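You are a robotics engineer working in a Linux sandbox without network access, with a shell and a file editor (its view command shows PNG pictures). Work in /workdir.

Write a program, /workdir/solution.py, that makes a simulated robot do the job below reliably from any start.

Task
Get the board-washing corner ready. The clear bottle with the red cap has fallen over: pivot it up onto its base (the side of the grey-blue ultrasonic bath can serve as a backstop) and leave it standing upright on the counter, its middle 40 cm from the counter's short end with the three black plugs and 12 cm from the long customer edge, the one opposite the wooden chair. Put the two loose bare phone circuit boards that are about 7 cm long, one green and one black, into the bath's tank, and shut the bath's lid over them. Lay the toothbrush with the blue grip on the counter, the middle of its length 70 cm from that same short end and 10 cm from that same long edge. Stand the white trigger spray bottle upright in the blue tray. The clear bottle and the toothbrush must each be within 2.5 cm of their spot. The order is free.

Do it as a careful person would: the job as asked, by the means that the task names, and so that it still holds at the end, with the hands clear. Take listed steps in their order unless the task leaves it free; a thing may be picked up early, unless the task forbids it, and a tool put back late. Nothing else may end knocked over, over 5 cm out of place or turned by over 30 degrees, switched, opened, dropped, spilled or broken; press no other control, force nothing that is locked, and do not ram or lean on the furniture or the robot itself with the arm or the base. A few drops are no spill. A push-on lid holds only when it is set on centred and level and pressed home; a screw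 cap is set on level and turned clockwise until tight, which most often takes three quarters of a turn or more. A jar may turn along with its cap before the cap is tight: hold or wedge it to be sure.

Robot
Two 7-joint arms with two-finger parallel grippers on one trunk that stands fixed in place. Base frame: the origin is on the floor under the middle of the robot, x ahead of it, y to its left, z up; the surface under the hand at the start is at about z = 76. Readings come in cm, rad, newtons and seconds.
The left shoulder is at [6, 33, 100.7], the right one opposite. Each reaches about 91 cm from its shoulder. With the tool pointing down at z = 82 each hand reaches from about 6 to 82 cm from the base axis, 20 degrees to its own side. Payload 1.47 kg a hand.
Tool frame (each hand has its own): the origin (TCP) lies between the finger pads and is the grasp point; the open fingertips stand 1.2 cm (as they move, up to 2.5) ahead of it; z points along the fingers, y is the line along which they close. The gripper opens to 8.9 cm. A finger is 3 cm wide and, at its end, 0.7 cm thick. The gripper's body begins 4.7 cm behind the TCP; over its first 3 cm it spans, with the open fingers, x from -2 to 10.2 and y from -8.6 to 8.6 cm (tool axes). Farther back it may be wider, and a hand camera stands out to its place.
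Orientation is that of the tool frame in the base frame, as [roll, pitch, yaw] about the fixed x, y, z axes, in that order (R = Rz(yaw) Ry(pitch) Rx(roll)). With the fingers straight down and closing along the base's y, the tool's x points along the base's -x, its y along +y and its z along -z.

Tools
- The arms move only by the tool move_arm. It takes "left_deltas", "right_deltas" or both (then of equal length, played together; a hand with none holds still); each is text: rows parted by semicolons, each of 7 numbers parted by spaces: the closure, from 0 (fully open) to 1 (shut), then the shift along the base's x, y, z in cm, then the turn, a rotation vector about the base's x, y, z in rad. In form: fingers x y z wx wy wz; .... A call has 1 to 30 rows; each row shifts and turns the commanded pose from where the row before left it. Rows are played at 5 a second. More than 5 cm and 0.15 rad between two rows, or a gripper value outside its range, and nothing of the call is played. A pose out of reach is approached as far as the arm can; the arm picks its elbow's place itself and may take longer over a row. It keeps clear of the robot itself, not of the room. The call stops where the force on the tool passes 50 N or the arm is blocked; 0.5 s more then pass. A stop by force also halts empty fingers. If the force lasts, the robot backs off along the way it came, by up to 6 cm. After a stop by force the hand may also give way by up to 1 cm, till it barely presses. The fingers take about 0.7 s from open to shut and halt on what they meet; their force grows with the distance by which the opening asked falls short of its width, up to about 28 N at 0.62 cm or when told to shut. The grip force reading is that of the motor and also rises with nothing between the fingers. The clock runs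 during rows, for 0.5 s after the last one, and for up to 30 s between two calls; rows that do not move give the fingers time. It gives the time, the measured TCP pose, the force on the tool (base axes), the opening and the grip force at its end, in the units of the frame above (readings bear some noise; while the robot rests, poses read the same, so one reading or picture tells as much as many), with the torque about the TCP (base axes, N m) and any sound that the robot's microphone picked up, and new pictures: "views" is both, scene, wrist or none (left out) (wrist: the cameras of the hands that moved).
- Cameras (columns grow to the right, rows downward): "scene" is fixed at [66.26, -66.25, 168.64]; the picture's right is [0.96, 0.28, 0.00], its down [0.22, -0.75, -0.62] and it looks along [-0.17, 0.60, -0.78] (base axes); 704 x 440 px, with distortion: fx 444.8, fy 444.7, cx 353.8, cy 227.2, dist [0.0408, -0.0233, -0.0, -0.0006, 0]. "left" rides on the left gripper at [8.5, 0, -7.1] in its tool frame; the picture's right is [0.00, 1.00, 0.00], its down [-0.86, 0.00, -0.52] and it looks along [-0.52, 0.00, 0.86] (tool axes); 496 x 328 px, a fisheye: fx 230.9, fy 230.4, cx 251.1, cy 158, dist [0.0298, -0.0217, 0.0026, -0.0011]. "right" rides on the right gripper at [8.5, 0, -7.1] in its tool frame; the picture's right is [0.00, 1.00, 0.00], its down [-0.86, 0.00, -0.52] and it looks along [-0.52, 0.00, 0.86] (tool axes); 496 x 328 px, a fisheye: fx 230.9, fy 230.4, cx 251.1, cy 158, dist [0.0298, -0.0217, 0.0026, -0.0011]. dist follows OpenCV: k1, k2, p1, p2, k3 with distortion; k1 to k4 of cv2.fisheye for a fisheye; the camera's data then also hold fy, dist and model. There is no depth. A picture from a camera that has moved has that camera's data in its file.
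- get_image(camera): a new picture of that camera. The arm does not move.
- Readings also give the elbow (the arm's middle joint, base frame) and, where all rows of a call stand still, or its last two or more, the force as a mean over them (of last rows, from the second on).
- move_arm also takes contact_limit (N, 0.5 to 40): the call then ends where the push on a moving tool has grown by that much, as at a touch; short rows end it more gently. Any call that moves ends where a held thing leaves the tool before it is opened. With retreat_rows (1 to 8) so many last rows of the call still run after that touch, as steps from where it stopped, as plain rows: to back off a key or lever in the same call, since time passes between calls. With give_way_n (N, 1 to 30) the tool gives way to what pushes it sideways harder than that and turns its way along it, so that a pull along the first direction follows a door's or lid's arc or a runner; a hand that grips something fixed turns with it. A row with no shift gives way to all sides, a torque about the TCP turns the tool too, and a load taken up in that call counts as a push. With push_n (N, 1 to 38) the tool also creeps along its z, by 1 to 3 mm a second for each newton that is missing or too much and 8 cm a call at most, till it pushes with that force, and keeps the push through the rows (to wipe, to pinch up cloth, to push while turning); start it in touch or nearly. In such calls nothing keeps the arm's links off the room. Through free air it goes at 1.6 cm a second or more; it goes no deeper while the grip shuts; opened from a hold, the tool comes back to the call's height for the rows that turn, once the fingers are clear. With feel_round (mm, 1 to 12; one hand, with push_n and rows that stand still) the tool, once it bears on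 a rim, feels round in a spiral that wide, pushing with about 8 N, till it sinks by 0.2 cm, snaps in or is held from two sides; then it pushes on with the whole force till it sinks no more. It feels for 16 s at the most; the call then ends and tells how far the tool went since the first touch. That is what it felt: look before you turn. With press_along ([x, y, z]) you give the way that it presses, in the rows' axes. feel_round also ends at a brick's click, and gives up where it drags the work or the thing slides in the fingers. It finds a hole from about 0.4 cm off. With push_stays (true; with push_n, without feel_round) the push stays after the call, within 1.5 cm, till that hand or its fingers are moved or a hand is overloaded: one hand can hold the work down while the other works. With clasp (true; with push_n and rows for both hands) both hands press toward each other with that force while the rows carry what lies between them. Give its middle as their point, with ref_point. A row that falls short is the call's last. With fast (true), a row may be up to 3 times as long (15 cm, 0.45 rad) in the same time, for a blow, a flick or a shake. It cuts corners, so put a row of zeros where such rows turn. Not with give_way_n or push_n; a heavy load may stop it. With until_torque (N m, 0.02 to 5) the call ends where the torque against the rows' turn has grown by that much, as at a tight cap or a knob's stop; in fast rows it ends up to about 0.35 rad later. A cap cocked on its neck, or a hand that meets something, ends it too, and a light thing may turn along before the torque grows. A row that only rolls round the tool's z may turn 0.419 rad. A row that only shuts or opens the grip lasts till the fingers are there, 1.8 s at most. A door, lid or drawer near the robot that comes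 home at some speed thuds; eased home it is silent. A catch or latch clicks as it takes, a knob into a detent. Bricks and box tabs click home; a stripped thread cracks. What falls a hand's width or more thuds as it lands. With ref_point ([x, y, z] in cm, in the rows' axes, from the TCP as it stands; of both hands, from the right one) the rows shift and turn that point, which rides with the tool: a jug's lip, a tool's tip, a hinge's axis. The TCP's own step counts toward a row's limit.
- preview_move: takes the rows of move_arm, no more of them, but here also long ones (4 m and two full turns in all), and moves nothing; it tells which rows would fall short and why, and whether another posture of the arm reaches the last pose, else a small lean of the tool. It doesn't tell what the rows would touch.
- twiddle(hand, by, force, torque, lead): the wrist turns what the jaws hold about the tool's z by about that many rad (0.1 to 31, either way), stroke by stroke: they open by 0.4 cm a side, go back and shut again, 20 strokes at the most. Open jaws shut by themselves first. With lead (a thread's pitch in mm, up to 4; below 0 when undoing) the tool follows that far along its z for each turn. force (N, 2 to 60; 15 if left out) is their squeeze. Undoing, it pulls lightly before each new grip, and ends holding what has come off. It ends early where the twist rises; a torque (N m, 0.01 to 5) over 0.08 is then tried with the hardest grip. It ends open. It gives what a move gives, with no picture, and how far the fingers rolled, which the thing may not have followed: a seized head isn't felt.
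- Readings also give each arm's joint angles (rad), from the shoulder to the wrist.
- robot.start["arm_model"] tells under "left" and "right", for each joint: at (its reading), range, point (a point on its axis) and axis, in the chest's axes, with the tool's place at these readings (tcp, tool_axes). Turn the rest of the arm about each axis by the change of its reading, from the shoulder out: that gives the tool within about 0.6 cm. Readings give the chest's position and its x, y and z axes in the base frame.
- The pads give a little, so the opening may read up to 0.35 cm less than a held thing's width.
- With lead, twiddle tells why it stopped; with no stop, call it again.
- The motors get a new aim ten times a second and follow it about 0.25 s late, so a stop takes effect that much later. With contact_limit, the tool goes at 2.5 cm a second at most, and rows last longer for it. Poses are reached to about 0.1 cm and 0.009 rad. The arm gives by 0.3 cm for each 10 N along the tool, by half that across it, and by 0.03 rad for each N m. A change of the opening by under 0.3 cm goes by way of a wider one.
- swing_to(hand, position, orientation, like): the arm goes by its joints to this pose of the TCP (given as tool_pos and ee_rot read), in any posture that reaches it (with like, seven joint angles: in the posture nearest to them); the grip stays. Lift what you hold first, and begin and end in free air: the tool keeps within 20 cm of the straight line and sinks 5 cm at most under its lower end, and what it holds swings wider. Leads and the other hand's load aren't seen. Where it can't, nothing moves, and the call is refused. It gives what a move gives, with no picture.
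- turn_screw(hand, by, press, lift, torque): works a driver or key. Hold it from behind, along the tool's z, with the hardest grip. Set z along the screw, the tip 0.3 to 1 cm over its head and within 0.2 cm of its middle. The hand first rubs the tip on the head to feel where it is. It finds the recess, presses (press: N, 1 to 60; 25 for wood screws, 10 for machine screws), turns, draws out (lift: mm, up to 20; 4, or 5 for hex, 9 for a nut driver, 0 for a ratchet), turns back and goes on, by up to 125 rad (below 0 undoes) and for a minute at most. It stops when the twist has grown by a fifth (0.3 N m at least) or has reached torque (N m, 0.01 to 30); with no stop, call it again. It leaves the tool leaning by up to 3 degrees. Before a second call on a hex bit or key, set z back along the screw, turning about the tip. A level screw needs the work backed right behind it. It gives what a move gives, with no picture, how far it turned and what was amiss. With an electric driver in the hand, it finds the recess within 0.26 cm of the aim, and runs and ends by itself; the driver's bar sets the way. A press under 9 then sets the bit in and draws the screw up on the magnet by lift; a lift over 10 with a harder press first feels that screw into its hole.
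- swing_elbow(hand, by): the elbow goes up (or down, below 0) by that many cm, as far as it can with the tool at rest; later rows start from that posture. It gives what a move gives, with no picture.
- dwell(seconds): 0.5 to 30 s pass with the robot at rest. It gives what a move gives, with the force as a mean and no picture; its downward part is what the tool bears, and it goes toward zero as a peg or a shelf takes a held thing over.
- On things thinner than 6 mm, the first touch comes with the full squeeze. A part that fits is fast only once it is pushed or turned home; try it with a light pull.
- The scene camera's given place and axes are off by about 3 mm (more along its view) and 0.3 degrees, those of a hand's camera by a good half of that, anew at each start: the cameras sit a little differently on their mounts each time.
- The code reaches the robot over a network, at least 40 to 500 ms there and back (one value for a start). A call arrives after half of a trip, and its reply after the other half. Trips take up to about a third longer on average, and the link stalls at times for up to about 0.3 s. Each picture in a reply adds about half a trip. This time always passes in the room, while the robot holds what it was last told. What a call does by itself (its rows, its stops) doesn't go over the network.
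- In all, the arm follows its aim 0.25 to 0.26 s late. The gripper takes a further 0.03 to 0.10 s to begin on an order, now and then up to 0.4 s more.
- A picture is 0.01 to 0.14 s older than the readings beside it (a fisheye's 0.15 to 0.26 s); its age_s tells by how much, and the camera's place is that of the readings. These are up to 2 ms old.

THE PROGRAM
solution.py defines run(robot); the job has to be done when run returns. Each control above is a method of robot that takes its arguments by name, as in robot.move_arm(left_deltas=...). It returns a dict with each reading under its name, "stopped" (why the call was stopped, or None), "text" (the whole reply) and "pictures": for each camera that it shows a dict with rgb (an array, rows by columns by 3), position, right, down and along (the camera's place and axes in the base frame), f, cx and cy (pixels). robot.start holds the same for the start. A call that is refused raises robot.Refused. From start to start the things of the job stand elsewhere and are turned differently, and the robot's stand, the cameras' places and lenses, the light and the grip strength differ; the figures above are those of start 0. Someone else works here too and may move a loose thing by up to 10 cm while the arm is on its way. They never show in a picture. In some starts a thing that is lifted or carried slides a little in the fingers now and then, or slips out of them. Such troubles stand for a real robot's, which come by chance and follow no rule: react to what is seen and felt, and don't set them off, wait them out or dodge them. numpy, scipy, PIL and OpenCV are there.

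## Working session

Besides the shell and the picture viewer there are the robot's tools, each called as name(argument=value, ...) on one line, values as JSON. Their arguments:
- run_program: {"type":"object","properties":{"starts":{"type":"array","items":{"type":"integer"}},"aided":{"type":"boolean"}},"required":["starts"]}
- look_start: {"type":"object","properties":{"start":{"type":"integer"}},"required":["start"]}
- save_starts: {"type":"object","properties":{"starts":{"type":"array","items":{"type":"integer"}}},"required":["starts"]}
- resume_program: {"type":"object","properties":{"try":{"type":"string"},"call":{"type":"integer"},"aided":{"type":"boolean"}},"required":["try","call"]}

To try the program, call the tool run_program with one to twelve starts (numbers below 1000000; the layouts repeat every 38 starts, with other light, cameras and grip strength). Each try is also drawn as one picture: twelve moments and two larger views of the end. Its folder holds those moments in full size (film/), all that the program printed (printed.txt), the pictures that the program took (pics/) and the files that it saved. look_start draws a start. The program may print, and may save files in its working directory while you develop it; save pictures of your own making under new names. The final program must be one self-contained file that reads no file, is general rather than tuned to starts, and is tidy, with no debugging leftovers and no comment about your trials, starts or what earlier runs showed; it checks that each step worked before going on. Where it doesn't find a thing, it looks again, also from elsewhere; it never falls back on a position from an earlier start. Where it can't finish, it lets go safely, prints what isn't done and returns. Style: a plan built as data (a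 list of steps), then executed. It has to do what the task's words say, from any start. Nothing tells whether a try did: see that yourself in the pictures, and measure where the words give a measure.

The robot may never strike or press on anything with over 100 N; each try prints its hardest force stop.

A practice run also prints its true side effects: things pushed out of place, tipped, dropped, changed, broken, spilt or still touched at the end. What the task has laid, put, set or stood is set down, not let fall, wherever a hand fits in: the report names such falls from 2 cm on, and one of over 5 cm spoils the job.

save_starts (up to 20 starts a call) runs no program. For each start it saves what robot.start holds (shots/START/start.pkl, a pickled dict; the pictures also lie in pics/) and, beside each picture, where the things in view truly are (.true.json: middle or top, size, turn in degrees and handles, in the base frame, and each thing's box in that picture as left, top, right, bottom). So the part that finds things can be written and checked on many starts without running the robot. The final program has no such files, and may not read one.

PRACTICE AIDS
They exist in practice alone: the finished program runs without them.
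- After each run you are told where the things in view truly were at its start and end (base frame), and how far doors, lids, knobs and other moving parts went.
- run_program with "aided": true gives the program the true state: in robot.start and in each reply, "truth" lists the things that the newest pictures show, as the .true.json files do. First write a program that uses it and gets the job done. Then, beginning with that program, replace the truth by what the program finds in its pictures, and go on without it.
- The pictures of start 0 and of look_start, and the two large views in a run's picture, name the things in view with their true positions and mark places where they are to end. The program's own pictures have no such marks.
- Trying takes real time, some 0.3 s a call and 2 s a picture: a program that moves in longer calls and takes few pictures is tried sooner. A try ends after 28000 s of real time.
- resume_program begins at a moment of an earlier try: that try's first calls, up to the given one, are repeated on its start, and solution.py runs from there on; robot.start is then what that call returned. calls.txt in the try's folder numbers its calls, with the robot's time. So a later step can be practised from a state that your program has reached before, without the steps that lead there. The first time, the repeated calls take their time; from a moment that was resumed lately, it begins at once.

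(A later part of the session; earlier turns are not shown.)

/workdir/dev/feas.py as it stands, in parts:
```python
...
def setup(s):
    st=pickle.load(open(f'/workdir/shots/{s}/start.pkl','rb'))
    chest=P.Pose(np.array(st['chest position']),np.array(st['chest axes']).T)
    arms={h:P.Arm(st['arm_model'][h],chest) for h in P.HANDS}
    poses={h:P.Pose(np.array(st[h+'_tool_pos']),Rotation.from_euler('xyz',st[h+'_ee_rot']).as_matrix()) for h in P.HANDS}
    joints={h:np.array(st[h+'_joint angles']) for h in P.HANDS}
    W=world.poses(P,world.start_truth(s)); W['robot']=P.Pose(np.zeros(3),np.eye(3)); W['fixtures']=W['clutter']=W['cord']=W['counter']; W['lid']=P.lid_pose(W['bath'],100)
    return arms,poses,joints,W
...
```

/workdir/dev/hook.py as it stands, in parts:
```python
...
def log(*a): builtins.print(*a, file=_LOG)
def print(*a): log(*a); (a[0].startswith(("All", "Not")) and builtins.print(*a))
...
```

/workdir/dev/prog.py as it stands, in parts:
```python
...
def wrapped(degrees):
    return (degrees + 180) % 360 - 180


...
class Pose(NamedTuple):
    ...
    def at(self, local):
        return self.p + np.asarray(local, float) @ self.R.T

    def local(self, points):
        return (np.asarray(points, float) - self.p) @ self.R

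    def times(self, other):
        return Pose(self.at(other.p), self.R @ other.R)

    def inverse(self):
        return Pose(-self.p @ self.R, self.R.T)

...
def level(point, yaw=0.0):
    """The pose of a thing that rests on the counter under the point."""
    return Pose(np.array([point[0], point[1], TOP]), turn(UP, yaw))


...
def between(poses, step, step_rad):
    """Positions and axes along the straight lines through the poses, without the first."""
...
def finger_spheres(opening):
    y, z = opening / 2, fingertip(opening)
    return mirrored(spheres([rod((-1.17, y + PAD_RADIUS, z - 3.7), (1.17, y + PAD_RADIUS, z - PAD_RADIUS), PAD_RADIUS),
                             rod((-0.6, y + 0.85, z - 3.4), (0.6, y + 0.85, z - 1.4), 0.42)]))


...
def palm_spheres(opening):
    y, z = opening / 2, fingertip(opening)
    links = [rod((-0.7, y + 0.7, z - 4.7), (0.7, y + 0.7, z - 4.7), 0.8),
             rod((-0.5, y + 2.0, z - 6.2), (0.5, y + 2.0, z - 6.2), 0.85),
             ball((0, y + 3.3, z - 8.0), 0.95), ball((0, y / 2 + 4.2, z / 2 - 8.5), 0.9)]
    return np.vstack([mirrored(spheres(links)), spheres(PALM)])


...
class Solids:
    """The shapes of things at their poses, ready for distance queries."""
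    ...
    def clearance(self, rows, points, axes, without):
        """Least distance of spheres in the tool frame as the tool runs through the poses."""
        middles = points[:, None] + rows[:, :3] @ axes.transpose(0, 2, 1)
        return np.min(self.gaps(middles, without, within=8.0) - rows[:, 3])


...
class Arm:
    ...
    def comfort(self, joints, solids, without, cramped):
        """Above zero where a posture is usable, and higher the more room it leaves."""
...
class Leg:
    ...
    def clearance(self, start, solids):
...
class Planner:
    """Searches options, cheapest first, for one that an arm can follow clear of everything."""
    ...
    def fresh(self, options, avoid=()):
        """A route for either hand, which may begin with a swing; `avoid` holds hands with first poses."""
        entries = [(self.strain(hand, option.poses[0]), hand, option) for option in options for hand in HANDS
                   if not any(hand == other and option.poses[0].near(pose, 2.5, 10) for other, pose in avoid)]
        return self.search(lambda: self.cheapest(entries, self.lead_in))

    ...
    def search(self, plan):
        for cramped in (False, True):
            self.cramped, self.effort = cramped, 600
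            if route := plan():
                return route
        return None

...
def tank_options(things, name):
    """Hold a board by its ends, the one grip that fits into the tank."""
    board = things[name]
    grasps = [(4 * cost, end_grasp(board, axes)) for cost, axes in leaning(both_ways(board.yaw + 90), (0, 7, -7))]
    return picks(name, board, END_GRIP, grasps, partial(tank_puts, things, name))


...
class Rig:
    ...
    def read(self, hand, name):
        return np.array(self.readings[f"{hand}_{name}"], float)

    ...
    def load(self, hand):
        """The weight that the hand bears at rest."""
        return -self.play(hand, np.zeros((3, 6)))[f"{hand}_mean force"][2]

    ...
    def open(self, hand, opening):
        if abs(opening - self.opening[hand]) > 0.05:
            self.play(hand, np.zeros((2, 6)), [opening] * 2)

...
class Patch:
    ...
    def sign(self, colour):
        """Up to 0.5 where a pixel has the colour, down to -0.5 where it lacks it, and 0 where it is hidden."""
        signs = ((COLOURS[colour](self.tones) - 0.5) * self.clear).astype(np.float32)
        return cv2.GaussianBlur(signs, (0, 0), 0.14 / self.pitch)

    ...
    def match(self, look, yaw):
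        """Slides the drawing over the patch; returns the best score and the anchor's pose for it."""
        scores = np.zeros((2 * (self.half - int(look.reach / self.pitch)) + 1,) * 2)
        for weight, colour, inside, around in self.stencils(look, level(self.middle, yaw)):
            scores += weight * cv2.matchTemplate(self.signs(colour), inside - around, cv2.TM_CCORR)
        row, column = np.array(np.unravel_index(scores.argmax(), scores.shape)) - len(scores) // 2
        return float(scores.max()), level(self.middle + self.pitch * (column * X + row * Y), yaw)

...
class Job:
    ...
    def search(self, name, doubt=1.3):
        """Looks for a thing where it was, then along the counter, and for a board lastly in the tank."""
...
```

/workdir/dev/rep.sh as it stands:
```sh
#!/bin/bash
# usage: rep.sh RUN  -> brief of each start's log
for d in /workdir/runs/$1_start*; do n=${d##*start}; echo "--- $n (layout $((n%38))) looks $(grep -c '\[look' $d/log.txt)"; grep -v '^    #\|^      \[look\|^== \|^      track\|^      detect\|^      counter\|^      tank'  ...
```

```bash
cd /workdir && bash dev/rep.sh 035; grep -v '^      \(track\|detect\) \(tray\|brush\|sprayer\|bottle\)' runs/035_start249/log.txt | cut -c1-220 | sed -n '/INJECT black/,$p' | grep -v 'detect green board None\|detect black board None' | head -120
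```

```text
--- 248 (layout 20) looks 40
put the green board into the tank if it lies free: the green board is not in sight yet
  INJECT black board over [ 30.  -13.9   0. ]
put the black board into the tank if it lies free: the left arm : the held thing left the tool
put the black board into the tank if it lies free: no free way to handle the black board was found
  INJECT green board over [ 33.9 -15.6   0. ]
put the green board into the tank: the left arm : the held thing left the tool
put the black board into the tank: the left arm : the held thing left the tool
put the black board into the tank: the black board has fallen into the tank
All steps are done.
--- 249 (layout 21) looks 26
  INJECT green board over [ 34.  -14.2   0. ]
put the green board into the tank if it lies free: the left arm : the held thing left the tool
  INJECT black board over [ 31.9 -12.3   0. ]
put the black board into the tank if it lies free: the left arm : the held thing left the tool
put the black board into the tank if it lies free: the black board met something before it was down
put the black board into the tank if it lies free: no free way to handle the black board was found
put the black board into the tank: no free way to handle the black board was found
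shut the lid: a board is still outside the tank
put the green board into the tank if it lies free: no free way to handle the green board was found
put the black board into the tank if it lies free: no free way to handle the black board was found
put the green board into the tank: no free way to handle the green board was found
put the black board into the tank: no free way to handle the black board was found
shut the lid: a board is still outside the tank
put the green board into the tank if it lies free: no free way to handle the green board was found
put the black board into the tank if it lies free: no free way to handle the black board was found
put the green board into the tank: no free way to handle the green board was found
put the black board into the tank: no free way to handle the black board was found
shut the lid: a board is still outside the tank
Not done: put the green board into the tank; put the black board into the tank; shut the lid
--- 250 (layout 22) looks 52
put the green board into the tank if it lies free: the fingers did not get hold of the green board
  INJECT green board over [ 33.6 -15.    0. ]
put the green board into the tank if it lies free: the left arm : the held thing left the tool
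put the black board into the tank if it lies free: no free way to handle the black board was found
  INJECT black board over [ 31.9 -13.5   0. ]
put the black board into the tank: the left arm : the held thing left the tool
shut the lid: a board is still outside the tank
put the black board into the tank if it lies free: no free way to handle the black board was found
put the black board into the tank: the left arm : the held thing left the tool
put the black board into the tank: the left arm : the held thing left the tool
shut the lid: a board is still outside the tank
put the black board into the tank if it lies free: the left arm : the held thing left the tool
All steps are done.
--- 251 (layout 23) looks 33
put the green board into the tank if it lies free: the green board is not in sight yet
put the black board into the tank if it lies free: no free way to handle the black board was found
  INJECT green board over [ 30. -15.   0.]
put the green board into the tank: injected drop
  INJECT black board over [ 31.4 -14.7   0. ]
put the black board into the tank: injected drop
All steps are done.
      1       track green board kept [42.96 19.96 76.  ] -45 err [-0.94  0.86  0.  ] 106 BAD 0.0s
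      1       detect green board m0.06 sh0.66 d0.91 [42.96 19.96 76.  ] -45 err [-0.94  0.86  0.  ] 106 BAD 1.2s
--- 252 (layout 24) looks 167
  INJECT green board over [ 32.9 -12.1   0. ]
put the green board into the tank if it lies free: injected drop
put the green board into the tank if it lies free: no free way to handle the green board was found
  INJECT black board over [ 32.1 -12.3   0. ]
put the black board into the tank if it lies free: injected drop
put the black board into the tank if it lies free: no free way to handle the black board was found
put the green board into the tank: no free way to handle the green board was found
shut the lid: a board is still outside the tank
put the green board into the tank if it lies free: no free way to handle the green board was found
put the black board into the tank if it lies free: no free way to handle the black board was found
put the green board into the tank: the green board is not to be seen
shut the lid: a board is still outside the tank
put the green board into the tank if it lies free: the green board is not to be seen
put the black board into the tank if it lies free: no free way to handle the black board was found
put the green board into the tank: the green board is not to be seen
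shut the lid: a board is still outside the tank
Not done: put the green board into the tank; put the black board into the tank; shut the lid
      8       track black board kept [71.55 38.8  76.  ] 20 err [-0.05  0.3   0.  ] 999 BAD 0.4s
      6       track black board kept [71.55 38.8  76.  ] 20 err [-0.05  0.3   0.  ] 999 BAD 0.5s
      5       track black board kept [71.55 38.8  76.  ] 20 err [-0.05  0.3   0.  ] 999 BAD 0.0s
      4       track black board kept [67.23 38.72 76.  ] 15 err [-0.17  0.42  0.  ] 999 BAD 0.4s
--- 253 (layout 25) looks 44
  INJECT green board over [ 32.2 -14.7   0. ]
put the green board into the tank if it lies free: injected drop
put the green board into the tank if it lies free: no free way to handle the green board was found
put the black board into the tank if it lies free: no free way to handle the black board was found
  INJECT black board over [ 30.6 -12.2   0. ]
put the black board into the tank: injected drop
shut the lid: a board is still outside the tank
put the black board into the tank if it lies free: no free way to handle the black board was found
put the black board into the tank: the fingers did not get hold of the black board
put the black board into the tank: the fingers did not get hold of the black board
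All steps are done.
  INJECT black board over [ 31.9 -12.3   0. ]
    #52 mo l t176 [60.72, 40.32, 100.02] F [0.1, -1.3, -0.8] q [-0.9  0.4  0.9  1.6 -0.3  1.3 -1. ] w 6.26 lim  stopped in row 20 (left hand): the held thing left the tool; the commanded pose is now the measured one ['he
    #53 mo l t178 [60.7, 40.49, 100.16] F [-0.01, 0.24, -0.01] q [-0.9  0.4  0.9  1.6 -0.3  1.3 -1. ] w 5.93 lim   
    #54 mo l t179 [60.7, 40.49, 100.16] F [-0.1, 0.21, 0.19] q [-0.9  0.4  0.9  1.6 -0.3  1.3 -1. ] w 8.53 lim   
    #55 mo l t181 [60.74, 40.47, 105.23] F [0.5, 0.4, -0.5] q [-0.9  0.4  0.9  1.5 -0.3  1.4 -1. ] w 8.53 lim   
put the black board into the tank if it lies free: the left arm stopped in row 20 (left hand): the held thing left the tool; the commanded pose is now the measured one
== put the black board into the tank if it lies free (real 262 s)
    #56 mo l t182 [60.74, 40.46, 105.22] F [0.38, -0.17, 0.05] q [-0.9  0.4  0.9  1.5 -0.3  1.4 -1. ] w 8.89 lim   
    #57 mo l t184 [58.68, 45.81, 113.93] F [0.1, -0.1, -0.1] q [-1.2  0.4  1.   1.3  0.1  1.6 -1.4] w 8.89 lim   
    #58 mo l t185 [58.66, 45.8, 113.96] F [0.05, -0.06, 0.17] q [-1.2  0.4  1.   1.3  0.1  1.6 -1.4] w 8.89 lim   
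      [look 10]
      track bath kept [73.7 20.  76. ] 1 err [ 0.2 -0.   0. ] 1 stale 0.1s
      detect black board m0.19 sh1.00 d0.77 [60.4  41.16 76.  ] -148 err [0.   0.06 0.  ] -1 4.3s
    #59 mo l t192 [58.66, 45.8, 113.96] F [-0.01, -0.01, 0.19] q [-1.2  0.4  1.   1.3  0.1  1.6 -1.4] w 8.56 lim   
    #60 mo l t195 [61.29, 39.69, 86.41] F [-0.7, 0.1, 0.3] q [-0.9  0.5  0.8  1.9 -0.3  0.9 -1. ] w 8.56 lim   
    #61 mo l t196 [61.3, 39.7, 86.41] F [0.03, 0.07, 0.18] q [-0.9  0.5  0.8  1.9 -0.3  0.9 -1. ] w 8.56 lim   
      [look 11]
      track bath kept [73.7 20.  76. ] 1 err [ 0.2 -0.   0. ] 1 stale 0.1s
      track black board m0.25 sh1.00 d0.48 [60.4  41.16 76.  ] -147 err [0.   0.06 0.  ] -0 0.8s
    #62 preview every row is in reach
    #63 mo l t200 [61.28, 40.05, 86.52] F [-0.5, -0.1, 0.6] q [-0.9  0.5  0.8  1.9 -0.3  0.9 -0.9] w 8.56 lim   
    #64 mo l t204 [61.16, 39.74, 78.54] F [-0.9, 1.0, 0.5] q [-0.8  0.6  0.7  1.9 -0.4  0.7 -0.9] w 8.56 lim 3  
    #65 mo l t206 [61.41, 39.76, 77.54] F [0.5, 1.1, 0.6] q [-0.8  0.7  0.7  1.9 -0.4  0.7 -0.9] w 8.56 lim 3 TOUCH 
    #66 mo l t209 [61.28, 39.76, 78.02] F [-0.78, -0.3, 4.4] q [-0.8  0.6  0.7  1.9 -0.4  0.7 -0.9] w 7.23 lim   
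    #67 mo l t214 [61.2, 39.78, 100.36] F [0.1, -0.1, 0.1] q [-0.9  0.3  0.9  1.7 -0.2  1.2 -1. ] w 7.23 lim   
    #68 mo l t218 [75.33, 20.12, 101.18] F [0.8, -0.1, -0.6] q [-0.2  0.6  0.6  1.3 -0.5  1.   0.4] w 7.23 lim   
    #69 mo l t219 [75.33, 20.14, 101.17] F [-0.21, 0.01, -0.24] q [-0.2  0.6  0.6  1.3 -0.5  1.   0.4] w 7.23 lim   
      [look 12]
      track bath kept [73.7 20.  76. ] 1 err [ 0.2 -0.   0. ] 1 stale 0.1s
    #70 mo l t228 [75.62, 19.97, 87.39] F [-0.1, -0.3, 0.6] q [-0.1  0.9  0.5  1.1 -0.5  1.1  0.4] w 7.23 lim 3.5 TOUCH 
    #71 mo l t230 [75.62, 19.97, 87.39] F [-0.15, 0.11, 0.24] q [-0.1  0.9  0.5  1.1 -0.5  1.1  0.4] w 7.23 lim   
    #72 mo l t236 [70.2, 27.4, 103.04] F [0.3, 0.6, 0.0] q [-0.5  0.5  0.7  1.5 -0.3  1.1 -0.1] w 5.95 lim  stopped in row 28 (left hand): the held thing left the tool; the commanded pose is now the measured one 
    #73 mo l t238 [70.17, 27.27, 103.06] F [-0.04, -0.14, 0.22] q [-0.5  0.5  0.7  1.5 -0.3  1.1 -0.1] w 8.56 lim   
    #74 mo l t240 [70.07, 27.45, 108.07] F [-0.6, -0.1, 0.5] q [-0.4  0.4  0.7  1.3 -0.3  1.2 -0.1] w 8.56 lim   
put the black board into the tank if it lies free: the black board met something before it was down
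== put the black board into the tank if it lies free (real 340 s)
    #75 mo l t241 [70.07, 27.43, 108.07] F [0.15, 0.06, 0.15] q [-0.4  0.4  0.7  1.3 -0.3  1.2 -0.1] w 8.88 lim   
    #76 mo l t242 [63.92, 27.87, 113.79] F [0.2, 0.3, -0.2] q [-0.6  0.1  0.7  1.6 -0.1  1.1  0.1] w 8.88 lim   
    #77 mo l t244 [63.94, 27.87, 113.81] F [-0.1, 0.08, -0.23] q [-0.6  0.1  0.7  1.6 -0.1  1.1  0.1] w 8.88 lim   
      [look 13]
      track bath kept [73.7 20.  76. ] 1 err [ 0.1 -0.   0. ] 1 stale 0.1s
    #78 mo l t251 [56.87, 35.83, 114.09] F [-0.4, 0.3, 0.6] q [-0.6 -0.4  0.4  2.1  0.3  0.8 -0.3] w 8.88 lim   
    #79 mo l t252 [56.9, 35.81, 114.08] F [0.07, 0.08, 0.13] q [-0.6 -0.4  0.4  2.1  0.3  0.8 -0.3] w 8.88 lim   
      [look 14]
      track bath kept [73.7 20.  76. ] 1 err [ 0.1 -0.   0. ] 1 stale 0.1s
    #80 mo l t260 [66.97, 17.88, 114.25] F [-0.7, 0.6, -0.6] q [-0.6  0.1  0.9  1.7 -0.4  0.8  0.5] w 8.88 lim   
    #81 mo l t262 [66.95, 17.85, 114.21] F [0.11, 0.03, -0.15] q [-0.6  0.1  0.9  1.7 -0.4  0.8  0.5] w 8.88 lim   
      [look 15]
      track bath kept [73.7 20.  76. ] 1 err [ 0.1 -0.   0. ] 1 stale 0.1s
      detect black board m0.03 sh1.00 d0.88 [74.8 36.6 76. ] -105 err [-0.1  0.2  0. ] -1 2.9s
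put the black board into the tank if it lies free: no free way to handle the black board was found
== pivot the bottle up onto its base (real 377 s)
    #82 mo l t269 [66.96, 17.85, 114.21] F [0.05, 0.05, -0.21] q [-0.6  0.1  0.9  1.7 -0.4  0.8  0.5] w 6.34 lim   
    #83 mo l t272 [46.37, 19.91, 88.35] F [-0.1, 0.1, 0.3] q [-0.5 -0.2  0.9  2.5  0.2  0.6  0.2] w 6.34 lim   
    #84 mo l t274 [46.4, 19.91, 88.37] F [0.26, -0.03, 0.02] q [-0.5 -0.2  0.9  2.5  0.2  0.6  0.2] w 6.34 lim   
      [look 16]
      track bath kept [73.7 20.  76. ] 1 err [ 0.1 -0.   0. ] 1 stale 0.1s
    #85 preview every row is in reach
    #86 mo l t277 [46.59, 19.95, 88.4] F [-0.2, -0.3, 0.4] q [-0.5 -0.2  0.9  2.5  0.2  0.5  0.2] w 6.34 lim   
    #87 mo l t281 [48.71, 19.92, 79.79] F [-0.3, -0.3, 0.3] q [-0.5  0.2  0.8  2.5 -0.6  0.3  0.8] w 6.34 lim 3  
    #88 mo l t284 [48.69, 19.92, 79.83] F [-0.11, 0.11, 0.7] q [-0.5  0.2  0.8  2.5 -0.6  0.3  0.8] w 3.39 lim   
    #89 mo l t286 [46.55, 20.32, 82.19] F [0.3, -0.5, -0.8] q [-0.7  0.1  1.   2.5 -0.2  0.6  0.5] w 3.39 lim   
    #90 mo l t287 [46.55, 20.33, 82.19] F [-0.85, -0.16, 0.4] q [-0.7  0.1  1.   2.5 -0.2  0.6  0.5] w 3.39 lim   
    #91 mo l t289 [46.18, 21.02, 84.93] F [0.0, -0.9, 0.1] q [-0.8  0.1  1.1  2.3 -0.1  0.9  0.3] w 3.39 lim   
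    #92 mo l t290 [46.18, 21.04, 84.92] F [-0.27, -0.43, 0.87] q [-0.8  0.1  1.1  2.3 -0.1  0.9  0.3] w 3.39 lim   
    #93 mo l t292 [46.49, 22.19, 87.29] F [1.1, 0.5, 0.9] q [-0.7  0.2  1.   2.1 -0.2  1.1  0.3] w 3.39 lim   
    #94 mo l t293 [46.48, 22.18, 87.28] F [0.45, 0.4, 0.07] q [-0.7  0.2  1.   2.1 -0.2  1.1  0.3] w 3.39 lim   
    #95 mo l t295 [47.31, 23.25, 89.57] F [-0.8, -0.9, -1.1] q [-0.6  0.4  1.   1.9 -0.3  1.4  0.2] w 3.39 lim   
    #96 mo l t296 [47.3, 23.25, 89.56] F [-0.25, -0.02, -0.24] q [-0.6  0.4  1.   1.9 -0.3  1.4  0.2] w 3.39 lim   
    #97 mo l t298 [48.9, 24.18, 91.33] F [-0.6, -0.4, -0.6] q [-0.5  0.6  0.9  1.7 -0.4  1.7  0.1] w 3.39 lim   
    #98 mo l t299 [48.89, 24.18, 91.33] F [0.2, -0.03, -0.32] q [-0.5  0.6  0.9  1.7 -0.4  1.7  0.1] w 3.39 lim   
    #99 mo l t301 [50.79, 24.23, 93.04] F [0.5, -0.8, -2.6] q [-0.3  0.7  0.8  1.4 -0.5  2.   0. ] w 3.39 lim   
    #100 mo l t303 [50.78, 24.24, 93.06] F [-0.2, -0.19, -2.01] q [-0.3  0.7  0.8  1.4 -0.5  2.   0. ] w 3.39 lim   
    #101 mo l t304 [52.62, 23.76, 94.09] F [0.4, -0.1, -2.6] q [-0.1  0.9  0.8  1.1 -0.7  2.2 -0.2] w 3.39 lim   
    #102 mo l t306 [52.61, 23.75, 94.1] F [-0.02, -0.19, -2.48] q [-0.1  0.9  0.8  1.1 -0.7  2.2 -0.2] w 3.39 lim   
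    #103 mo l t308 [54.76, 22.09, 94.7] F [-0.4, 0.2, 2.6] q [ 0.2  1.   0.7  0.9 -0.9  2.3 -0.4] w 3.39 lim   
    #104 mo l t309 [54.76, 22.1, 94.7] F [0.04, 0.07, 2.18] q [ 0.2  1.   0.7  0.9 -0.9  2.3 -0.4] w 3.39 lim   
    #105 mo l t311 [56.06, 19.52, 95.16] F [1.0, 0.6, 6.5] q [ 0.3  1.   0.7  1.  -1.2  2.3 -0.6] w 3.39 lim   
    #106 mo l t312 [56.05, 19.52, 95.16] F [1.11, 0.13, 7.08] q [ 0.3  1.   0.7  1.  -1.2  2.3 -0.6] w 3.39 lim   
    #107 mo l t314 [55.83, 16.54, 95.14] F [2.4, -0.5, 6.4] q [ 0.3  0.9  0.7  1.2 -1.3  2.3 -0.7] w 3.39 lim   
    #108 mo l t315 [55.84, 16.54, 95.14] F [1.61, -0.67, 7.38] q [ 0.3  0.9  0.7  1.2 -1.3  2.3 -0.7] w 3.39 lim   
    #109 mo l t317 [55.17, 15.1, 95.0] F [4.6, 0.6, 10.9] q [ 0.3  0.9  0.7  1.4 -1.4  2.2 -0.7] w 3.39 lim   
    #110 mo l t318 [55.17, 15.1, 95.0] F [3.37, -0.02, 10.46] q [ 0.3  0.9  0.7  1.4 -1.4  2.2 -0.7] w 3.39 lim   
    #111 mo l t320 [55.16, 15.12, 95.01] F [-0.03, 0.03, 0.17] q [ 0.3  0.9  0.7  1.4 -1.4  2.2 -0.7] w 6.4 lim   
    #112 mo l t322 [54.96, 15.04, 101.45] F [-0.2, -0.4, 0.8] q [ 0.4  0.8  0.7  1.4 -1.4  2.3 -0.8] w 6.4 lim   
    #113 mo l t324 [54.96, 15.05, 101.42] F [0.08, -0.12, 0.0] q [ 0.4  0.8  0.7  1.4 -1.4  2.3 -0.8] w 6.4 lim   
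      [look 17]
      track bath kept [73.7 20.  76. ] 1 err [ 0.1 -0.   0. ] 1 stale 0.1s
== put the black board into the tank (real 472 s)
    #114 mo l t327 [54.93, 15.14, 114.01] F [0.2, -0.1, 0.3] q [ 0.1  0.5  0.9  1.1 -1.   2.1 -1.1] w 6.4 lim   
    #115 sw l t330 [57.92, 34.97, 114.01] F [0.3, 0.0, 1.1] q [-1.2 -0.2  1.1  1.7  0.   1.2  0.5] w 6.4 lim   
    #116 mo l t331 [58.0, 34.92, 113.97] F [0.28, 0.19, 0.18] q [-1.2 -0.1  1.1  1.7 -0.   1.2  0.5] w 5.98 lim   
    #117 mo l t334 [72.88, 35.45, 87.69] F [0.6, 0.2, 0.2] q [-0.6  0.7  0.8  1.6 -0.9  0.9  1.1] w 5.98 lim   
    #118 mo l t335 [72.88, 35.44, 87.76] F [0.0, -0.02, -0.08] q [-0.6  0.7  0.8  1.6 -0.9  0.9  1.1] w 5.98 lim   
      [look 18]
      track bath kept [73.7 20.  76. ] 1 err [ 0.1 -0.   0. ] 1 stale 0.0s
      track black board m0.03 sh1.00 d0.46 [74.8  36.36 76.  ] -104 err [-0.1  -0.04  0.  ] -0 0.4s
    #119 preview every row is in reach
    #120 mo l t338 [72.83, 35.25, 87.45] F [-0.1, 0.8, -0.2] q [-0.6  0.7  0.8  1.6 -0.9  0.9  1.1] w 5.98 lim   
    #121 mo l t340 [72.83, 35.26, 87.46] F [-0.01, 0.06, 0.13] q [-0.6  0.7  0.8  1.6 -0.9  0.9  1.1] w 0.02 lim   
    #122 mo l t344 [75.43, 36.87, 79.93] F [0.7, 0.3, -0.5] q [-0.5  0.9  0.7  1.5 -1.   0.8  1.1] w 0.02 lim 3  
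    #123 mo l t346 [75.47, 36.71, 79.1] F [-0.2, 0.2, 0.1] q [-0.5  0.9  0.7  1.5 -1.   0.8  1.1] w 0.02 lim 3 TOUCH 
    #124 mo l t352 [63.52, 36.98, 79.71] F [4.6, 1.8, 2.3] q [-0.7  0.6  0.7  2.  -1.1  0.6  1.3] w 0.02 lim 12 TOUCH 
    #125 mo l t354 [60.49, 35.12, 87.83] F [-0.2, 0.7, -1.0] q [-0.9  0.3  0.9  2.2 -0.8  0.6  1.1] w 0.02 lim   
    #126 mo l t355 [60.51, 35.09, 87.88] F [-0.25, 0.19, 0.19] q [-0.9  0.3  0.9  2.2 -0.8  0.6  1.1] w 8.88 lim   
    #127 mo l t356 [60.51, 35.09, 87.88] F [0.31, -0.09, 0.13] q [-0.9  0.3  0.9  2.2 -0.8  0.6  1.1] w 8.88 lim   
      [look 19]
      track bath None 0.4s
      detect bath m0.18 sh0.64 d0.79 [68.4 23.  76. ] 29 err [0.1 0.2 0. ] 0 stale 1.3s
      track black board None 0.4s
      detect black board m0.08 sh0.96 d0.54 [76.56 37.08 76.  ] -98 err [0.06 0.08 0.  ] 2 1.9s
== put the black board into the tank (real 537 s)
put the black board into the tank: no free way to handle the black board was found
== stand the bottle on its spot (real 539 s)
    #128 mo l t366 [57.76, 35.02, 114.1] F [0.9, -0.1, 0.3] q [-1.1 -0.1  1.   1.7 -0.   1.2  0.5] w 8.88 lim   
    #129 sw l t368 [55.26, 16.3, 114.0] F [0.0, 0.0, 0.4] q [ 0.3  0.2 -0.   1.3  0.   1.6  0.3] w 8.88 lim   
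    #130 mo l t370 [55.27, 16.32, 114.0] F [-0.25, 0.04, 0.0] q [ 0.3  0.2 -0.   1.3  0.   1.6  0.3] w 6.38 lim   
    #131 mo l t371 [55.28, 16.18, 104.82] F [-0.3, 0.6, 0.5] q [ 0.3  0.1 -0.   1.6 -0.   1.4  0.3] w 6.38 lim   
    #132 mo l t373 [55.28, 16.19, 104.85] F [0.05, 0.08, -0.18] q [ 0.3  0.1 -0.   1.6 -0.   1.4  0.3] w 6.38 lim   
      [look 20]
```

```bash
cd /workdir && cat > dev/rimgap.py <<'E'
import os; os.environ['OMP_NUM_THREADS']='1'
from feas import *
def one(s):
    arms,poses,joints,W=setup(s); C=W['counter']; W['bottle']=P.level(C.at(P.BOTTLE_SPOT)); W.pop('black board',None); n='green board'
    W[n]=P.level(C.at((14,-18,0)),C.yaw+70)
    r=P.Planner(arms,poses,joints,P.Solids(W)).fresh(P.tank_options(W,n))
    if not r: return f'{s} none'
    end=r.legs['lower'].poses[-1]; b=W['bath'].inverse().times(end.times(r.legs['reach'].held)); leg=r.legs['lower']; st=r.legs['carry'].poses[-1]
    pts,ax=P.between([st,*leg.poses],.3,.02)
    g=lambda rows,names:P.Solids({k:W[k] for k in names}).clearance(rows,pts,ax,())
    return f"{s} bath {W['bath'].p[:2]} {r.hand} x {b.p[0]:.1f} pitch {np.degrees(np.arccos(-end.R[2,2].clip(-1,1))):.0f} grasp {np.degrees(np.arccos(-r.legs['reach'].poses[-1].R[2,2].clip(-1,1))):.0f} load-bath {g(leg.load,['bath']):.2f} fing-bath {g(P.finger_spheres(7.2),['bath']):.2f} palm-bath {g(P.palm_spheres(7.2),['bath']):.2f} palm-lid {g(P.palm_spheres(7.2),['lid']):.2f} comfort {r.comfort.max():.2f}"
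from multiprocessing import Pool
seen=set(); L=[]
for s in range(38):
    k=tuple(setup(s)[3]['bath'].p[:2].round())
    if k not in seen: seen.add(k); L.append(s)
for l in Pool(2).imap(one,L): print(l,flush=True)
E
cd dev && python3 rimgap.py; cd ..; grep -h -A0 'lim 3.5 TOUCH' runs/03[345]*/log.txt | grep ' w 7\.[12]' | awk '{print $5,$6,$7}' | tr -d '[],' | awk '{printf "%s/%s ", $1,$3}'
```

```text
0 bath [68.5 20. ] left x 0.2 pitch 0 grasp 0 load-bath 1.30 fing-bath 1.35 palm-bath 0.58 palm-lid 1.00 comfort 0.51
1 bath [73.5 15. ] left x 0.6 pitch 3 grasp 0 load-bath 0.86 fing-bath 0.90 palm-bath 0.69 palm-lid 0.86 comfort 0.51
2 bath [68.5 15. ] left x 0.2 pitch 0 grasp 0 load-bath 1.30 fing-bath 1.35 palm-bath 0.58 palm-lid 1.00 comfort 0.52
3 bath [58.5 25. ] left x 0.2 pitch 0 grasp 0 load-bath 1.30 fing-bath 1.35 palm-bath 0.58 palm-lid 1.00 comfort 0.04
4 bath [73.5 20. ] left x 0.6 pitch 3 grasp 0 load-bath 0.86 fing-bath 0.90 palm-bath 0.69 palm-lid 0.86 comfort 0.09
8 bath [63.5 20. ] left x 0.2 pitch 0 grasp 0 load-bath 1.30 fing-bath 1.35 palm-bath 0.58 palm-lid 1.00 comfort 0.37
9 bath [68.5 25. ] left x 0.2 pitch 0 grasp 0 load-bath 1.30 fing-bath 1.35 palm-bath 0.58 palm-lid 1.00 comfort 0.57
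10 bath [78.5 25. ] left x 1.0 pitch 7 grasp 0 load-bath 0.48 fing-bath 0.51 palm-bath 0.81 palm-lid 0.55 comfort 0.33
11 bath [63.5 30. ] left x 0.2 pitch 0 grasp 0 load-bath 1.30 fing-bath 1.35 palm-bath 0.58 palm-lid 1.00 comfort 0.41
12 bath [73.5 25. ] left x 0.6 pitch 3 grasp 0 load-bath 0.86 fing-bath 0.90 palm-bath 0.69 palm-lid 0.86 comfort 0.19
23 bath [68.6 20. ] left x 0.2 pitch 0 grasp 0 load-bath 1.30 fing-bath 1.35 palm-bath 0.58 palm-lid 1.00 comfort 0.51
32 bath [ 69.7 -41.4] right x 0.2 pitch 0 grasp 0 load-bath 1.30 fing-bath 1.35 palm-bath 0.58 palm-lid 1.00 comfort 0.76
74.87/83.41 75.06/83.67 69.37/83.24 68.93/83.65 68.98/83.23 69.34/83.55 75.2/83.42 50.56/78.17 74.81/83.65 74.42/83.39 74.69/83.63 69.6/83.23 69.62/83.54 74.73/83.43 74.77/83.67 74.29/83.38 74.86/83.67 75.57/87.41 61.85/78.0 74.89/83.38 74.73/83.64 70.19/83.41 69.9/83.55 74.93/83.41 74.8/83.69 75.16/83.4 74.54/83.64 69.26/83.53 74.73/83.37 69.49/83.55 74.92/83.65 69.32/83.54 69.83/83.68 74.67/83.36 58.47/78.19 74.8/83.58 67.93/83.42 68.4/83.72 68.95/83.44 74.45/83.52 75.12/83.41 75.1/83.64 74.69/83.41 73.96/83.39 75.62/87.39 73.6/83.47 58.65/78.18 58.37/78.35 75.04/83.66 69.77/83.52 74.91/83.38 50.59/78.18 74.41/83.68 
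```

```bash
cd /workdir && cat > dev/endgrasp.py <<'E'
import glob,re,pickle,sys,numpy as np
sys.path.insert(0,'/workdir/dev'); import prog as P, world
from scipy.spatial.transform import Rotation
np.set_printoptions(precision=2,suppress=True)
rows=[]
for f in sorted(glob.glob('/workdir/runs/0[123]*/log.txt')):
    if int(f.split('/')[-2][:3])<15: continue
    L=open(f).read().split('\n'); last=None; tag=''
    for i,l in enumerate(L):
        if l.startswith('=='): tag=l
        m=re.match(r'\s+\[look (\d+)\]',l)
        if m: last=int(m[1])
        if 'preview every' in l and 'board' in tag and 'bottle' not in tag:
            calls=[x for x in L[i+1:i+9] if x.startswith('    #')]
            ws=[float(re.search(r' w ([\d.]+)',x)[1]) for x in calls if ' w ' in x]
            if not 8.4<ws[0]<8.7: continue
            d=pickle.load(open(f.replace('log.txt','look%02d.pkl'%last),'rb')); h='left' if ' l t' in calls[0] else 'right'
            R=Rotation.from_euler('xyz',d['readings'][h+'_ee_rot']).as_matrix(); pitch=np.degrees(np.arcsin(R[2,0]))
            j=next((k for k in range(i,len(L)) if L[k].startswith('==')),len(L)); res=[x for x in L[i:j] if x and not x.startswith(' ')]
            res=res[0].split(': ',1)[-1][:45] if res else ''
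            name='green board' if 'green' in tag else 'black board'
            b=world.poses(P,d['truth']).get(name)
            k=next((k for k,w in enumerate(ws) if w<8.3),None)
            pos=np.array(eval(re.search(r'\[[^\]]*\]',calls[k if k is not None else -1])[0]))
            off=b.local(pos)[:2] if b is not None else None
            side=np.sign(b.R[:,1]@R[:,0]) if b is not None else 0
            rows.append((f.split('/')[-2],round(pitch),side,off,ws[:5],res))
from collections import Counter
print(Counter((r[1]//4*4 if abs(r[1])>3 else 0,'miss' if 'get hold' in r[5] else 'met' if 'met some' in r[5] else 'slip' if 'stopped in' in r[5] else 'ok') for r in rows))
for r in rows:
    if 'get hold' in r[5] or 'met some' in r[5] or abs(r[1])>3: print(*r)
E
python3 dev/endgrasp.py
```

```text
Counter({(0, 'ok'): 115, (0, 'slip'): 39, (-8, 'ok'): 11, (0, 'miss'): 11, (-16, 'ok'): 7, (4, 'ok'): 5, (12, 'ok'): 5, (-32, 'ok'): 3, (-8, 'miss'): 2, (4, 'miss'): 2, (4, 'met'): 2, (4, 'slip'): 2, (40, 'miss'): 2, (-32, 'miss'): 1, (28, 'ok'): 1})
015_start102 -7 1.0 [0.19 0.09] [8.6, 8.6, 8.3, 7.22, 7.22] the left arm injected: the held thing left th
015_start105 7 -1.0 [ 0.01 -0.56] [8.61, 8.61, 8.61, 7.23, 7.7] the left arm injected: the held thing left th
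015_start105 -30 1.0 [-0.02 -1.01] [8.56, 8.56, 8.56, 7.19, 7.61] the left arm injected: the held thing left th
015_start105 -7 1.0 [ 0.03 -0.29] [8.59, 8.59, 8.59, 7.21, 7.21] the left arm injected: the held thing left th
015_start108 -30 1.0 [-0.25 -1.25] [8.49, 8.49, 8.49, 7.21, 7.21] the right arm injected: the held thing left t
015_start108 -30 1.0 [-0.13 -1.11] [8.59, 8.59, 8.59, 6.04, 8.57] the fingers did not get hold of the green boa
015_start77 0 1.0 [-0.04  0.91] [8.58, 8.58, 8.58, 5.93, 8.53] the fingers did not get hold of the black boa
015_start81 0 1.0 [0.09 1.02] [8.48, 8.48, 8.48, 6.09, 8.53] the fingers did not get hold of the green boa
015_start81 15 1.0 [-0.15  0.14] [8.52, 8.52, 8.52, 7.2, 7.2] the left arm injected: the held thing left th
015_start84 7 -1.0 [ 0.2  -0.49] [8.54, 8.54, 8.54, 7.2, 7.2] 
015_start94 -7 -1.0 [ 0.03 -0.67] [8.59, 8.59, 8.59, 6.11, 8.6] the fingers did not get hold of the black boa
015_start98 -15 -1.0 [-0.    0.09] [8.57, 8.57, 8.57, 7.23, 7.23] the left arm injected: the held thing left th
015_start98 -15 -1.0 [0.1  0.01] [8.6, 8.6, 8.6, 7.21, 7.21] 
015_start98 15 1.0 [ 0.2  -0.01] [8.52, 8.52, 8.52, 7.2, 7.2] the left arm injected: the held thing left th
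015_start98 15 1.0 [-0.03 -0.02] [8.61, 8.61, 8.61, 7.21, 7.21] 
016_start132 7 -1.0 [ 0.12 -1.95] [8.47, 8.47, 8.45, 8.52, 8.5] the fingers did not get hold of the black boa
016_start132 7 -1.0 [ 2.55 -5.51] [8.5, 8.5, 8.5, 8.54] the fingers did not get hold of the black boa
016_start136 15 1.0 [-0.38  0.19] [8.58, 8.58, 8.58, 7.2, 7.2] 
016_start146 0 1.0 [0.05 0.44] [8.5, 8.5, 8.5, 5.87, 8.52] the fingers did not get hold of the black boa
019_start159 -7 1.0 [-0.13 -0.35] [8.57, 8.57, 8.6, 6.09, 8.51] the fingers did not get hold of the green boa
019_start164 -15 -1.0 [0.16 0.15] [8.61, 8.61, 8.61, 7.18, 7.18] 
019_start164 0 -1.0 [ 0.1  -0.48] [8.6, 8.6, 8.6, 6.09, 8.59] the fingers did not get hold of the black boa
019_start165 -7 1.0 [-0.16 -0.07] [8.48, 8.48, 8.48, 7.24, 7.22] the black board slipped from the fingers
033_start213 -7 -1.0 [-0.12  0.18] [8.52, 8.52, 8.52, 7.19, 7.19] 
033_start215 -15 -1.0 [-0.   0.2] [8.59, 8.59, 8.59, 7.22, 7.22] 
033_start217 0 1.0 [-0.05  0.67] [8.51, 8.51, 8.55, 6.06, 8.62] the fingers did not get hold of the green boa
033_start221 0 -1.0 [-0.39 -0.46] [8.59, 8.59, 8.59, 6.11, 8.53] the fingers did not get hold of the black boa
033_start223 7 1.0 [0.26 1.3 ] [8.61, 8.61, 8.61, 7.19, 7.19] the green board met something before it was d
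033_start223 7 1.0 [-0.06  1.14] [8.6, 8.6, 8.6, 7.2, 5.95] the left arm stopped in row 24 (left hand): t
033_start224 7 1.0 [0.34 1.72] [8.6, 8.6, 8.6, 7.19, 7.19] 
033_start224 0 1.0 [-0.31  1.12] [8.54, 8.54, 8.54, 6.17, 8.51] the fingers did not get hold of the black boa
034_start232 0 1.0 [0.01 0.75] [8.56, 8.56, 8.56, 6.09, 8.49] the fingers did not get hold of the black boa
034_start232 -7 1.0 [ 0.01 -0.47] [8.52, 8.49, 8.52, 7.18, 7.18] the black board slipped from the fingers
034_start234 7 1.0 [0.21 1.66] [8.56, 8.56, 8.56, 7.2, 7.2] the left arm injected: the held thing left th
034_start237 -7 1.0 [ 0.14 -0.16] [8.6, 8.6, 8.26, 7.19, 7.19] the left arm injected: the held thing left th
034_start240 -15 -1.0 [0.25 0.03] [8.47, 8.47, 8.52, 7.21, 7.21] the left arm injected: the held thing left th
034_start240 -15 -1.0 [0.21 0.11] [8.59, 8.59, 8.87, 7.21, 7.21] 
034_start241 -7 1.0 [-0.21 -0.11] [8.6, 8.6, 8.27, 7.2, 7.2] the left arm injected: the held thing left th
034_start243 -30 -1.0 [ 0.37 -0.54] [8.59, 8.59, 8.59, 7.2, 7.2] the left arm injected: the held thing left th
034_start243 -7 -1.0 [0.05 0.3 ] [8.58, 8.58, 8.58, 7.22, 7.22] 
034_start245 -7 -1.0 [0.31 0.17] [8.61, 8.61, 8.61, 7.23, 7.23] 
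034_start245 0 1.0 [0.3  1.15] [8.48, 8.48, 8.5, 6.1, 8.53] the fingers did not get hold of the black boa
034_start245 7 -1.0 [ 0.03 -1.74] [8.53, 8.53, 8.53, 7.21, 7.21] the left arm injected: the held thing left th
034_start246 0 1.0 [0.02 0.62] [8.58, 8.58, 8.58, 6.05, 8.47] the fingers did not get hold of the green boa
035_start249 -7 -1.0 [-0.23  0.15] [8.63, 8.63, 8.24, 7.2, 7.2] 
035_start249 7 1.0 [-0.01  1.6 ] [8.56, 8.56, 8.56, 7.23, 7.23] the black board met something before it was d
035_start250 0 -1.0 [ 0.05 -0.43] [8.61, 8.61, 8.61, 6.06, 8.52] the fingers did not get hold of the green boa
035_start250 15 1.0 [0.22 0.33] [8.52, 8.52, 8.52, 7.17, 7.17] 
035_start250 30 1.0 [ 0.22 -0.24] [8.55, 8.55, 8.55, 7.19, 7.19] 
035_start250 7 1.0 [0.06 0.88] [8.45, 8.45, 8.49, 7.18, 6.0] the left arm stopped in row 15 (left hand): t
035_start251 -7 -1.0 [0.   0.75] [8.62, 8.62, 8.62, 7.32, 7.32] 
035_start253 -15 -1.0 [-0.22 -0.04] [8.53, 8.53, 8.53, 7.25, 7.25] 
035_start253 42 1.0 [-0.14 -6.47] [8.59, 8.59, 8.59, 8.59, 8.59] the fingers did not get hold of the black boa
035_start253 42 1.0 [-0.08 -6.42] [8.59, 8.59, 8.59, 6.03, 6.03] the fingers did not get hold of the black boa
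```

```bash
cd /workdir && python3 - <<'E'
import re
s=open('dev/endgrasp.py').read()
s=s.replace("            rows.append(","""            if 'get hold' in res and b is not None:
                for q in range(last+1,last+4):
                    b2=world.poses(P,pickle.load(open(f.replace('log.txt','look%02d.pkl'%q),'rb'))['truth']).get(name)
                    if b2 is not None: res+=' moved %s %.0f'%(b.local(b2.p),P.wrapped(b2.yaw-b.yaw)); break
                res+=' | '+' '.join(re.search(r'\\[[^\\]]*\\]',x)[0][-7:-1]+('T' if 'TOUCH' in x else '')+' F'+re.findall(r'\\[[^\\]]*\\]',x)[1].split()[-1][:-1] for x in calls[1:4])
            rows.append(""").replace("if 'get hold' in r[5] or 'met some' in r[5] or abs(r[1])>3: print(*r)","if 'get hold' in r[5]: print(*r[:4],r[5][40:])")
open('dev/endgrasp.py','w').write(s)
E
python3 dev/endgrasp.py
```

```text
Counter({(0, 'ok'): 115, (0, 'slip'): 39, (-8, 'ok'): 11, (0, 'miss'): 11, (-16, 'ok'): 7, (4, 'ok'): 5, (12, 'ok'): 5, (-32, 'ok'): 3, (-8, 'miss'): 2, (4, 'miss'): 2, (4, 'met'): 2, (4, 'slip'): 2, (40, 'miss'): 2, (-32, 'miss'): 1, (28, 'ok'): 1})
015_start108 -30 1.0 [-0.13 -1.11] n boa moved [0.47 6.43 0.  ] 0 |  78.54 F-0.8  77.92T F0.5  78.54 F5.79
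015_start77 0 1.0 [-0.04  0.91] k boa moved [2.5  9.43 0.  ] -1 |  78.21 F-0.2  77.34T F0.4  78.18 F11.22
015_start81 0 1.0 [0.09 1.02] n boa moved [-3.49  2.95  0.  ] 0 |  78.31 F-0.6  77.65T F1.5  78.29 F8.9
015_start94 -7 -1.0 [ 0.03 -0.67] k boa moved [-6.01 -7.33  0.  ] 9 |  78.31 F0.3  77.35T F1.1  78.09 F7.27
016_start132 7 -1.0 [ 0.12 -1.95] k boa moved [0. 0. 0.] 0 |  83.57T F-0.1  86.57 F-0.9  86.52 F0.2
016_start132 7 -1.0 [ 2.55 -5.51] k boa moved [0. 0. 0.] 0 |  82.71T F1.1  86.64 F0.4  114.0 F-0.2
016_start146 0 1.0 [0.05 0.44] k boa moved [6.99 4.33 0.  ] 1 |  78.24 F-0.3  77.39T F-0.7  78.13 F6.13
019_start159 -7 1.0 [-0.13 -0.35] n boa moved [-9.16  2.48  0.  ] 4 |  78.52 F-0.1  77.53T F1.0  78.25 F7.35
019_start164 0 -1.0 [ 0.1  -0.48] k boa moved [ 5.32 -5.1   0.  ] -1 |  78.43 F-0.3  77.35T F-0.1  78.08 F8.23
033_start217 0 1.0 [-0.05  0.67] n boa moved [ 8.87 -1.88  0.  ] 0 |  78.26 F-0.2  77.37T F0.4  78.09 F8.79
033_start221 0 -1.0 [-0.39 -0.46] k boa moved [ 0.47 -9.25  0.  ] 1 |  78.36 F0.5  77.35T F1.0 , 78.1 F11.43
033_start224 0 1.0 [-0.31  1.12] k boa moved [-3.95  2.92  0.  ] 3 |  78.43 F0.2  77.67T F1.4  78.29 F8.48
034_start232 0 1.0 [0.01 0.75] k boa moved [ 0.75 -8.84  0.  ] 1 |  78.34 F-0.6  77.36T F0.4  78.07 F8.5
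034_start245 0 1.0 [0.3  1.15] k boa moved [-4.31 -7.06  0.  ] 23 |  78.25 F-0.9 , 77.4T F-0.1 , 78.1 F10.09
034_start246 0 1.0 [0.02 0.62] n boa moved [ 9.08 -1.9   0.  ] -1 |  78.58 F0.0  77.33T F1.7 , 78.1 F12.33
035_start250 0 -1.0 [ 0.05 -0.43] n boa moved [-1.38  9.17  0.  ] -7 |  78.45 F0.6  77.36T F0.1  78.08 F9.15
035_start253 42 1.0 [-0.14 -6.47] k boa moved [0. 0. 0.] 0 |  79.03T F-0.3  84.61 F0.1  84.63 F0.3
035_start253 42 1.0 [-0.08 -6.42] k boa moved [0. 0. 0.] 0 |  79.48T F0.8  84.74 F0.1  84.74 F0.24
```

```bash
cd /workdir && for r in 248 250 251 252 253; do echo "--- $r"; grep -B2 -A12 'lim 12' runs/035_start$r/log.txt | grep 'w 0\.0. lim [13]\|black board\|green board' | grep -v '^==\|None' | sed 's/ q \[.*\] w/ w/' | cut -c1-130 | head -32; done
```

```text
--- 248
    #117 mo l t291 [68.69, 36.97, 79.87] F [0.0, 0.4, 0.0] w 0.03 lim 3  
    #118 mo l t293 [68.9, 36.86, 79.24] F [0.2, 0.4, 1.0] w 0.03 lim 3 TOUCH 
    #119 mo l t300 [55.96, 35.05, 79.33] F [-0.3, 0.4, -0.7] w 0.03 lim 12  
      detect black board m0.05 sh1.00 d0.68 [69.6  37.12 76.  ] -169 err [ 0.1  -0.28  0.  ] -4 2.2s
--- 250
      detect black board m0.04 sh1.00 d0.66 [69.96 33.16 76.  ] -83 err [ 0.16 -0.14  0.  ] -0 1.9s
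    #210 mo l t535 [69.33, 33.07, 80.04] F [0.0, 0.4, 0.4] w 0.01 lim 3  
    #211 mo l t538 [69.28, 33.15, 79.06] F [0.5, -0.3, -0.3] w 0.01 lim 3 TOUCH 
    #212 mo l t543 [57.5, 30.44, 79.02] F [0.6, -0.3, 0.6] w 0.01 lim 12  
      detect black board m0.18 sh1.00 d0.63 [69.08 33.   76.  ] -83 err [ 0.18 -0.1   0.  ] -1 2.8s
--- 251
    #149 mo l t394 [64.59, 36.41, 79.64] F [0.2, 0.2, 0.8] w 0.02 lim 3  
    #150 mo l t397 [64.6, 36.23, 78.73] F [0.6, 0.4, 1.0] w 0.02 lim 3 TOUCH 
    #151 mo l t402 [53.04, 35.9, 78.7] F [1.4, -0.1, 4.6] w 0.02 lim 12  
      track black board m0.24 sh1.00 d0.48 [55.94 36.   76.  ] -53 err [ 0.14 -0.2   0.  ] -2 0.4s
--- 252
    #212 mo l t556 [69.44, 37.56, 80.41] F [-0.3, -0.1, 0.4] w 0.02 lim 3  
    #213 mo l t559 [69.38, 37.58, 79.35] F [0.2, -1.0, 1.6] w 0.02 lim 3 TOUCH 
    #214 mo l t566 [51.73, 35.21, 79.23] F [-0.8, -0.8, 0.5] w 0.02 lim 12  
    #215 mo l t568 [51.16, 35.1, 79.32] F [-0.8, 0.3, 0.0] w 0.02 lim 12  
    #371 mo l t1056 [67.93, 38.56, 80.52] F [-0.5, -0.2, 0.2] w 0.01 lim 3  
    #372 mo l t1058 [67.84, 38.7, 79.81] F [0.3, 0.2, 2.3] w 0.01 lim 3 TOUCH 
    #373 mo l t1066 [53.24, 32.05, 79.71] F [0.4, 0.0, 0.7] w 0.01 lim 12  
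    #438 mo l t1239 [64.01, 37.8, 79.95] F [0.3, 0.1, 0.5] w 0.01 lim 3  
    #439 mo l t1241 [64.14, 37.82, 79.44] F [-1.5, 0.0, 0.7] w 0.01 lim 3 TOUCH 
    #440 mo l t1249 [47.27, 39.32, 79.5] F [0.9, 0.1, 0.6] w 0.01 lim 12  
    #578 mo l t1648 [63.62, 37.94, 80.02] F [0.4, -0.1, 0.8] w 0.01 lim 3  
    #579 mo l t1650 [63.55, 37.93, 79.41] F [0.1, 0.4, 1.0] w 0.01 lim 3 TOUCH 
    #580 mo l t1657 [47.28, 39.35, 79.41] F [-0.5, -0.1, -0.7] w 0.01 lim 12  
    #593 mo l t1693 [63.56, 37.89, 80.21] F [0.0, -0.8, 0.2] w 0.02 lim 3  
    #594 mo l t1695 [63.66, 37.94, 79.42] F [-0.7, -0.4, 1.4] w 0.02 lim 3 TOUCH 
    #595 mo l t1702 [47.3, 39.3, 79.34] F [0.3, 0.0, -0.3] w 0.02 lim 12  
--- 253
      detect green board m0.05 sh1.00 d0.65 [69.56 41.52 76.  ] -140 err [0.06 0.12 0.  ] -2 0.9s
      track black board m0.24 sh1.00 d0.55 [60.04 26.72 76.  ] -114 err [-0.06  0.22  0.  ] -2 0.5s
    #110 mo l t294 [68.25, 40.74, 79.79] F [-0.3, -0.6, 0.1] w 0.03 lim 3  
    #111 mo l t297 [68.33, 40.56, 78.8] F [-0.2, -0.1, 0.7] w 0.03 lim 3 TOUCH 
    #112 mo l t302 [56.91, 40.13, 78.67] F [1.0, 0.2, 4.3] w 0.03 lim 12  
      track green board m0.23 sh1.00 d0.53 [62.06 41.3  76.  ] -139 err [-0.04  0.    0.  ] -2 0.4s
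      track black board m0.22 sh1.00 d0.55 [59.96 26.72 76.  ] -113 err [-0.14  0.22  0.  ] -1 0.4s
    #174 mo l t463 [70.65, 43.24, 79.9] F [0.1, 0.1, 0.1] w 0.01 lim 3  
    #175 mo l t465 [70.49, 43.05, 79.23] F [-0.2, -0.3, 1.2] w 0.01 lim 3 TOUCH 
    #176 mo l t472 [57.59, 39.93, 79.29] F [-0.1, 0.6, 0.1] w 0.01 lim 12  
      detect black board m0.17 sh1.00 d0.87 [68.6  43.84 76.  ] -109 err [-0.3  -0.16  0.  ] -2 1.7s
      detect black board m0.19 sh1.00 d0.67 [67.72 43.44 76.  ] -107 err [-0.28 -0.06  0.  ] 0 2.0s
      track black board m0.23 sh1.00 d0.47 [61.83 41.9  76.  ] -105 err [ 0.13 -0.    0.  ] -1 0.7s
```

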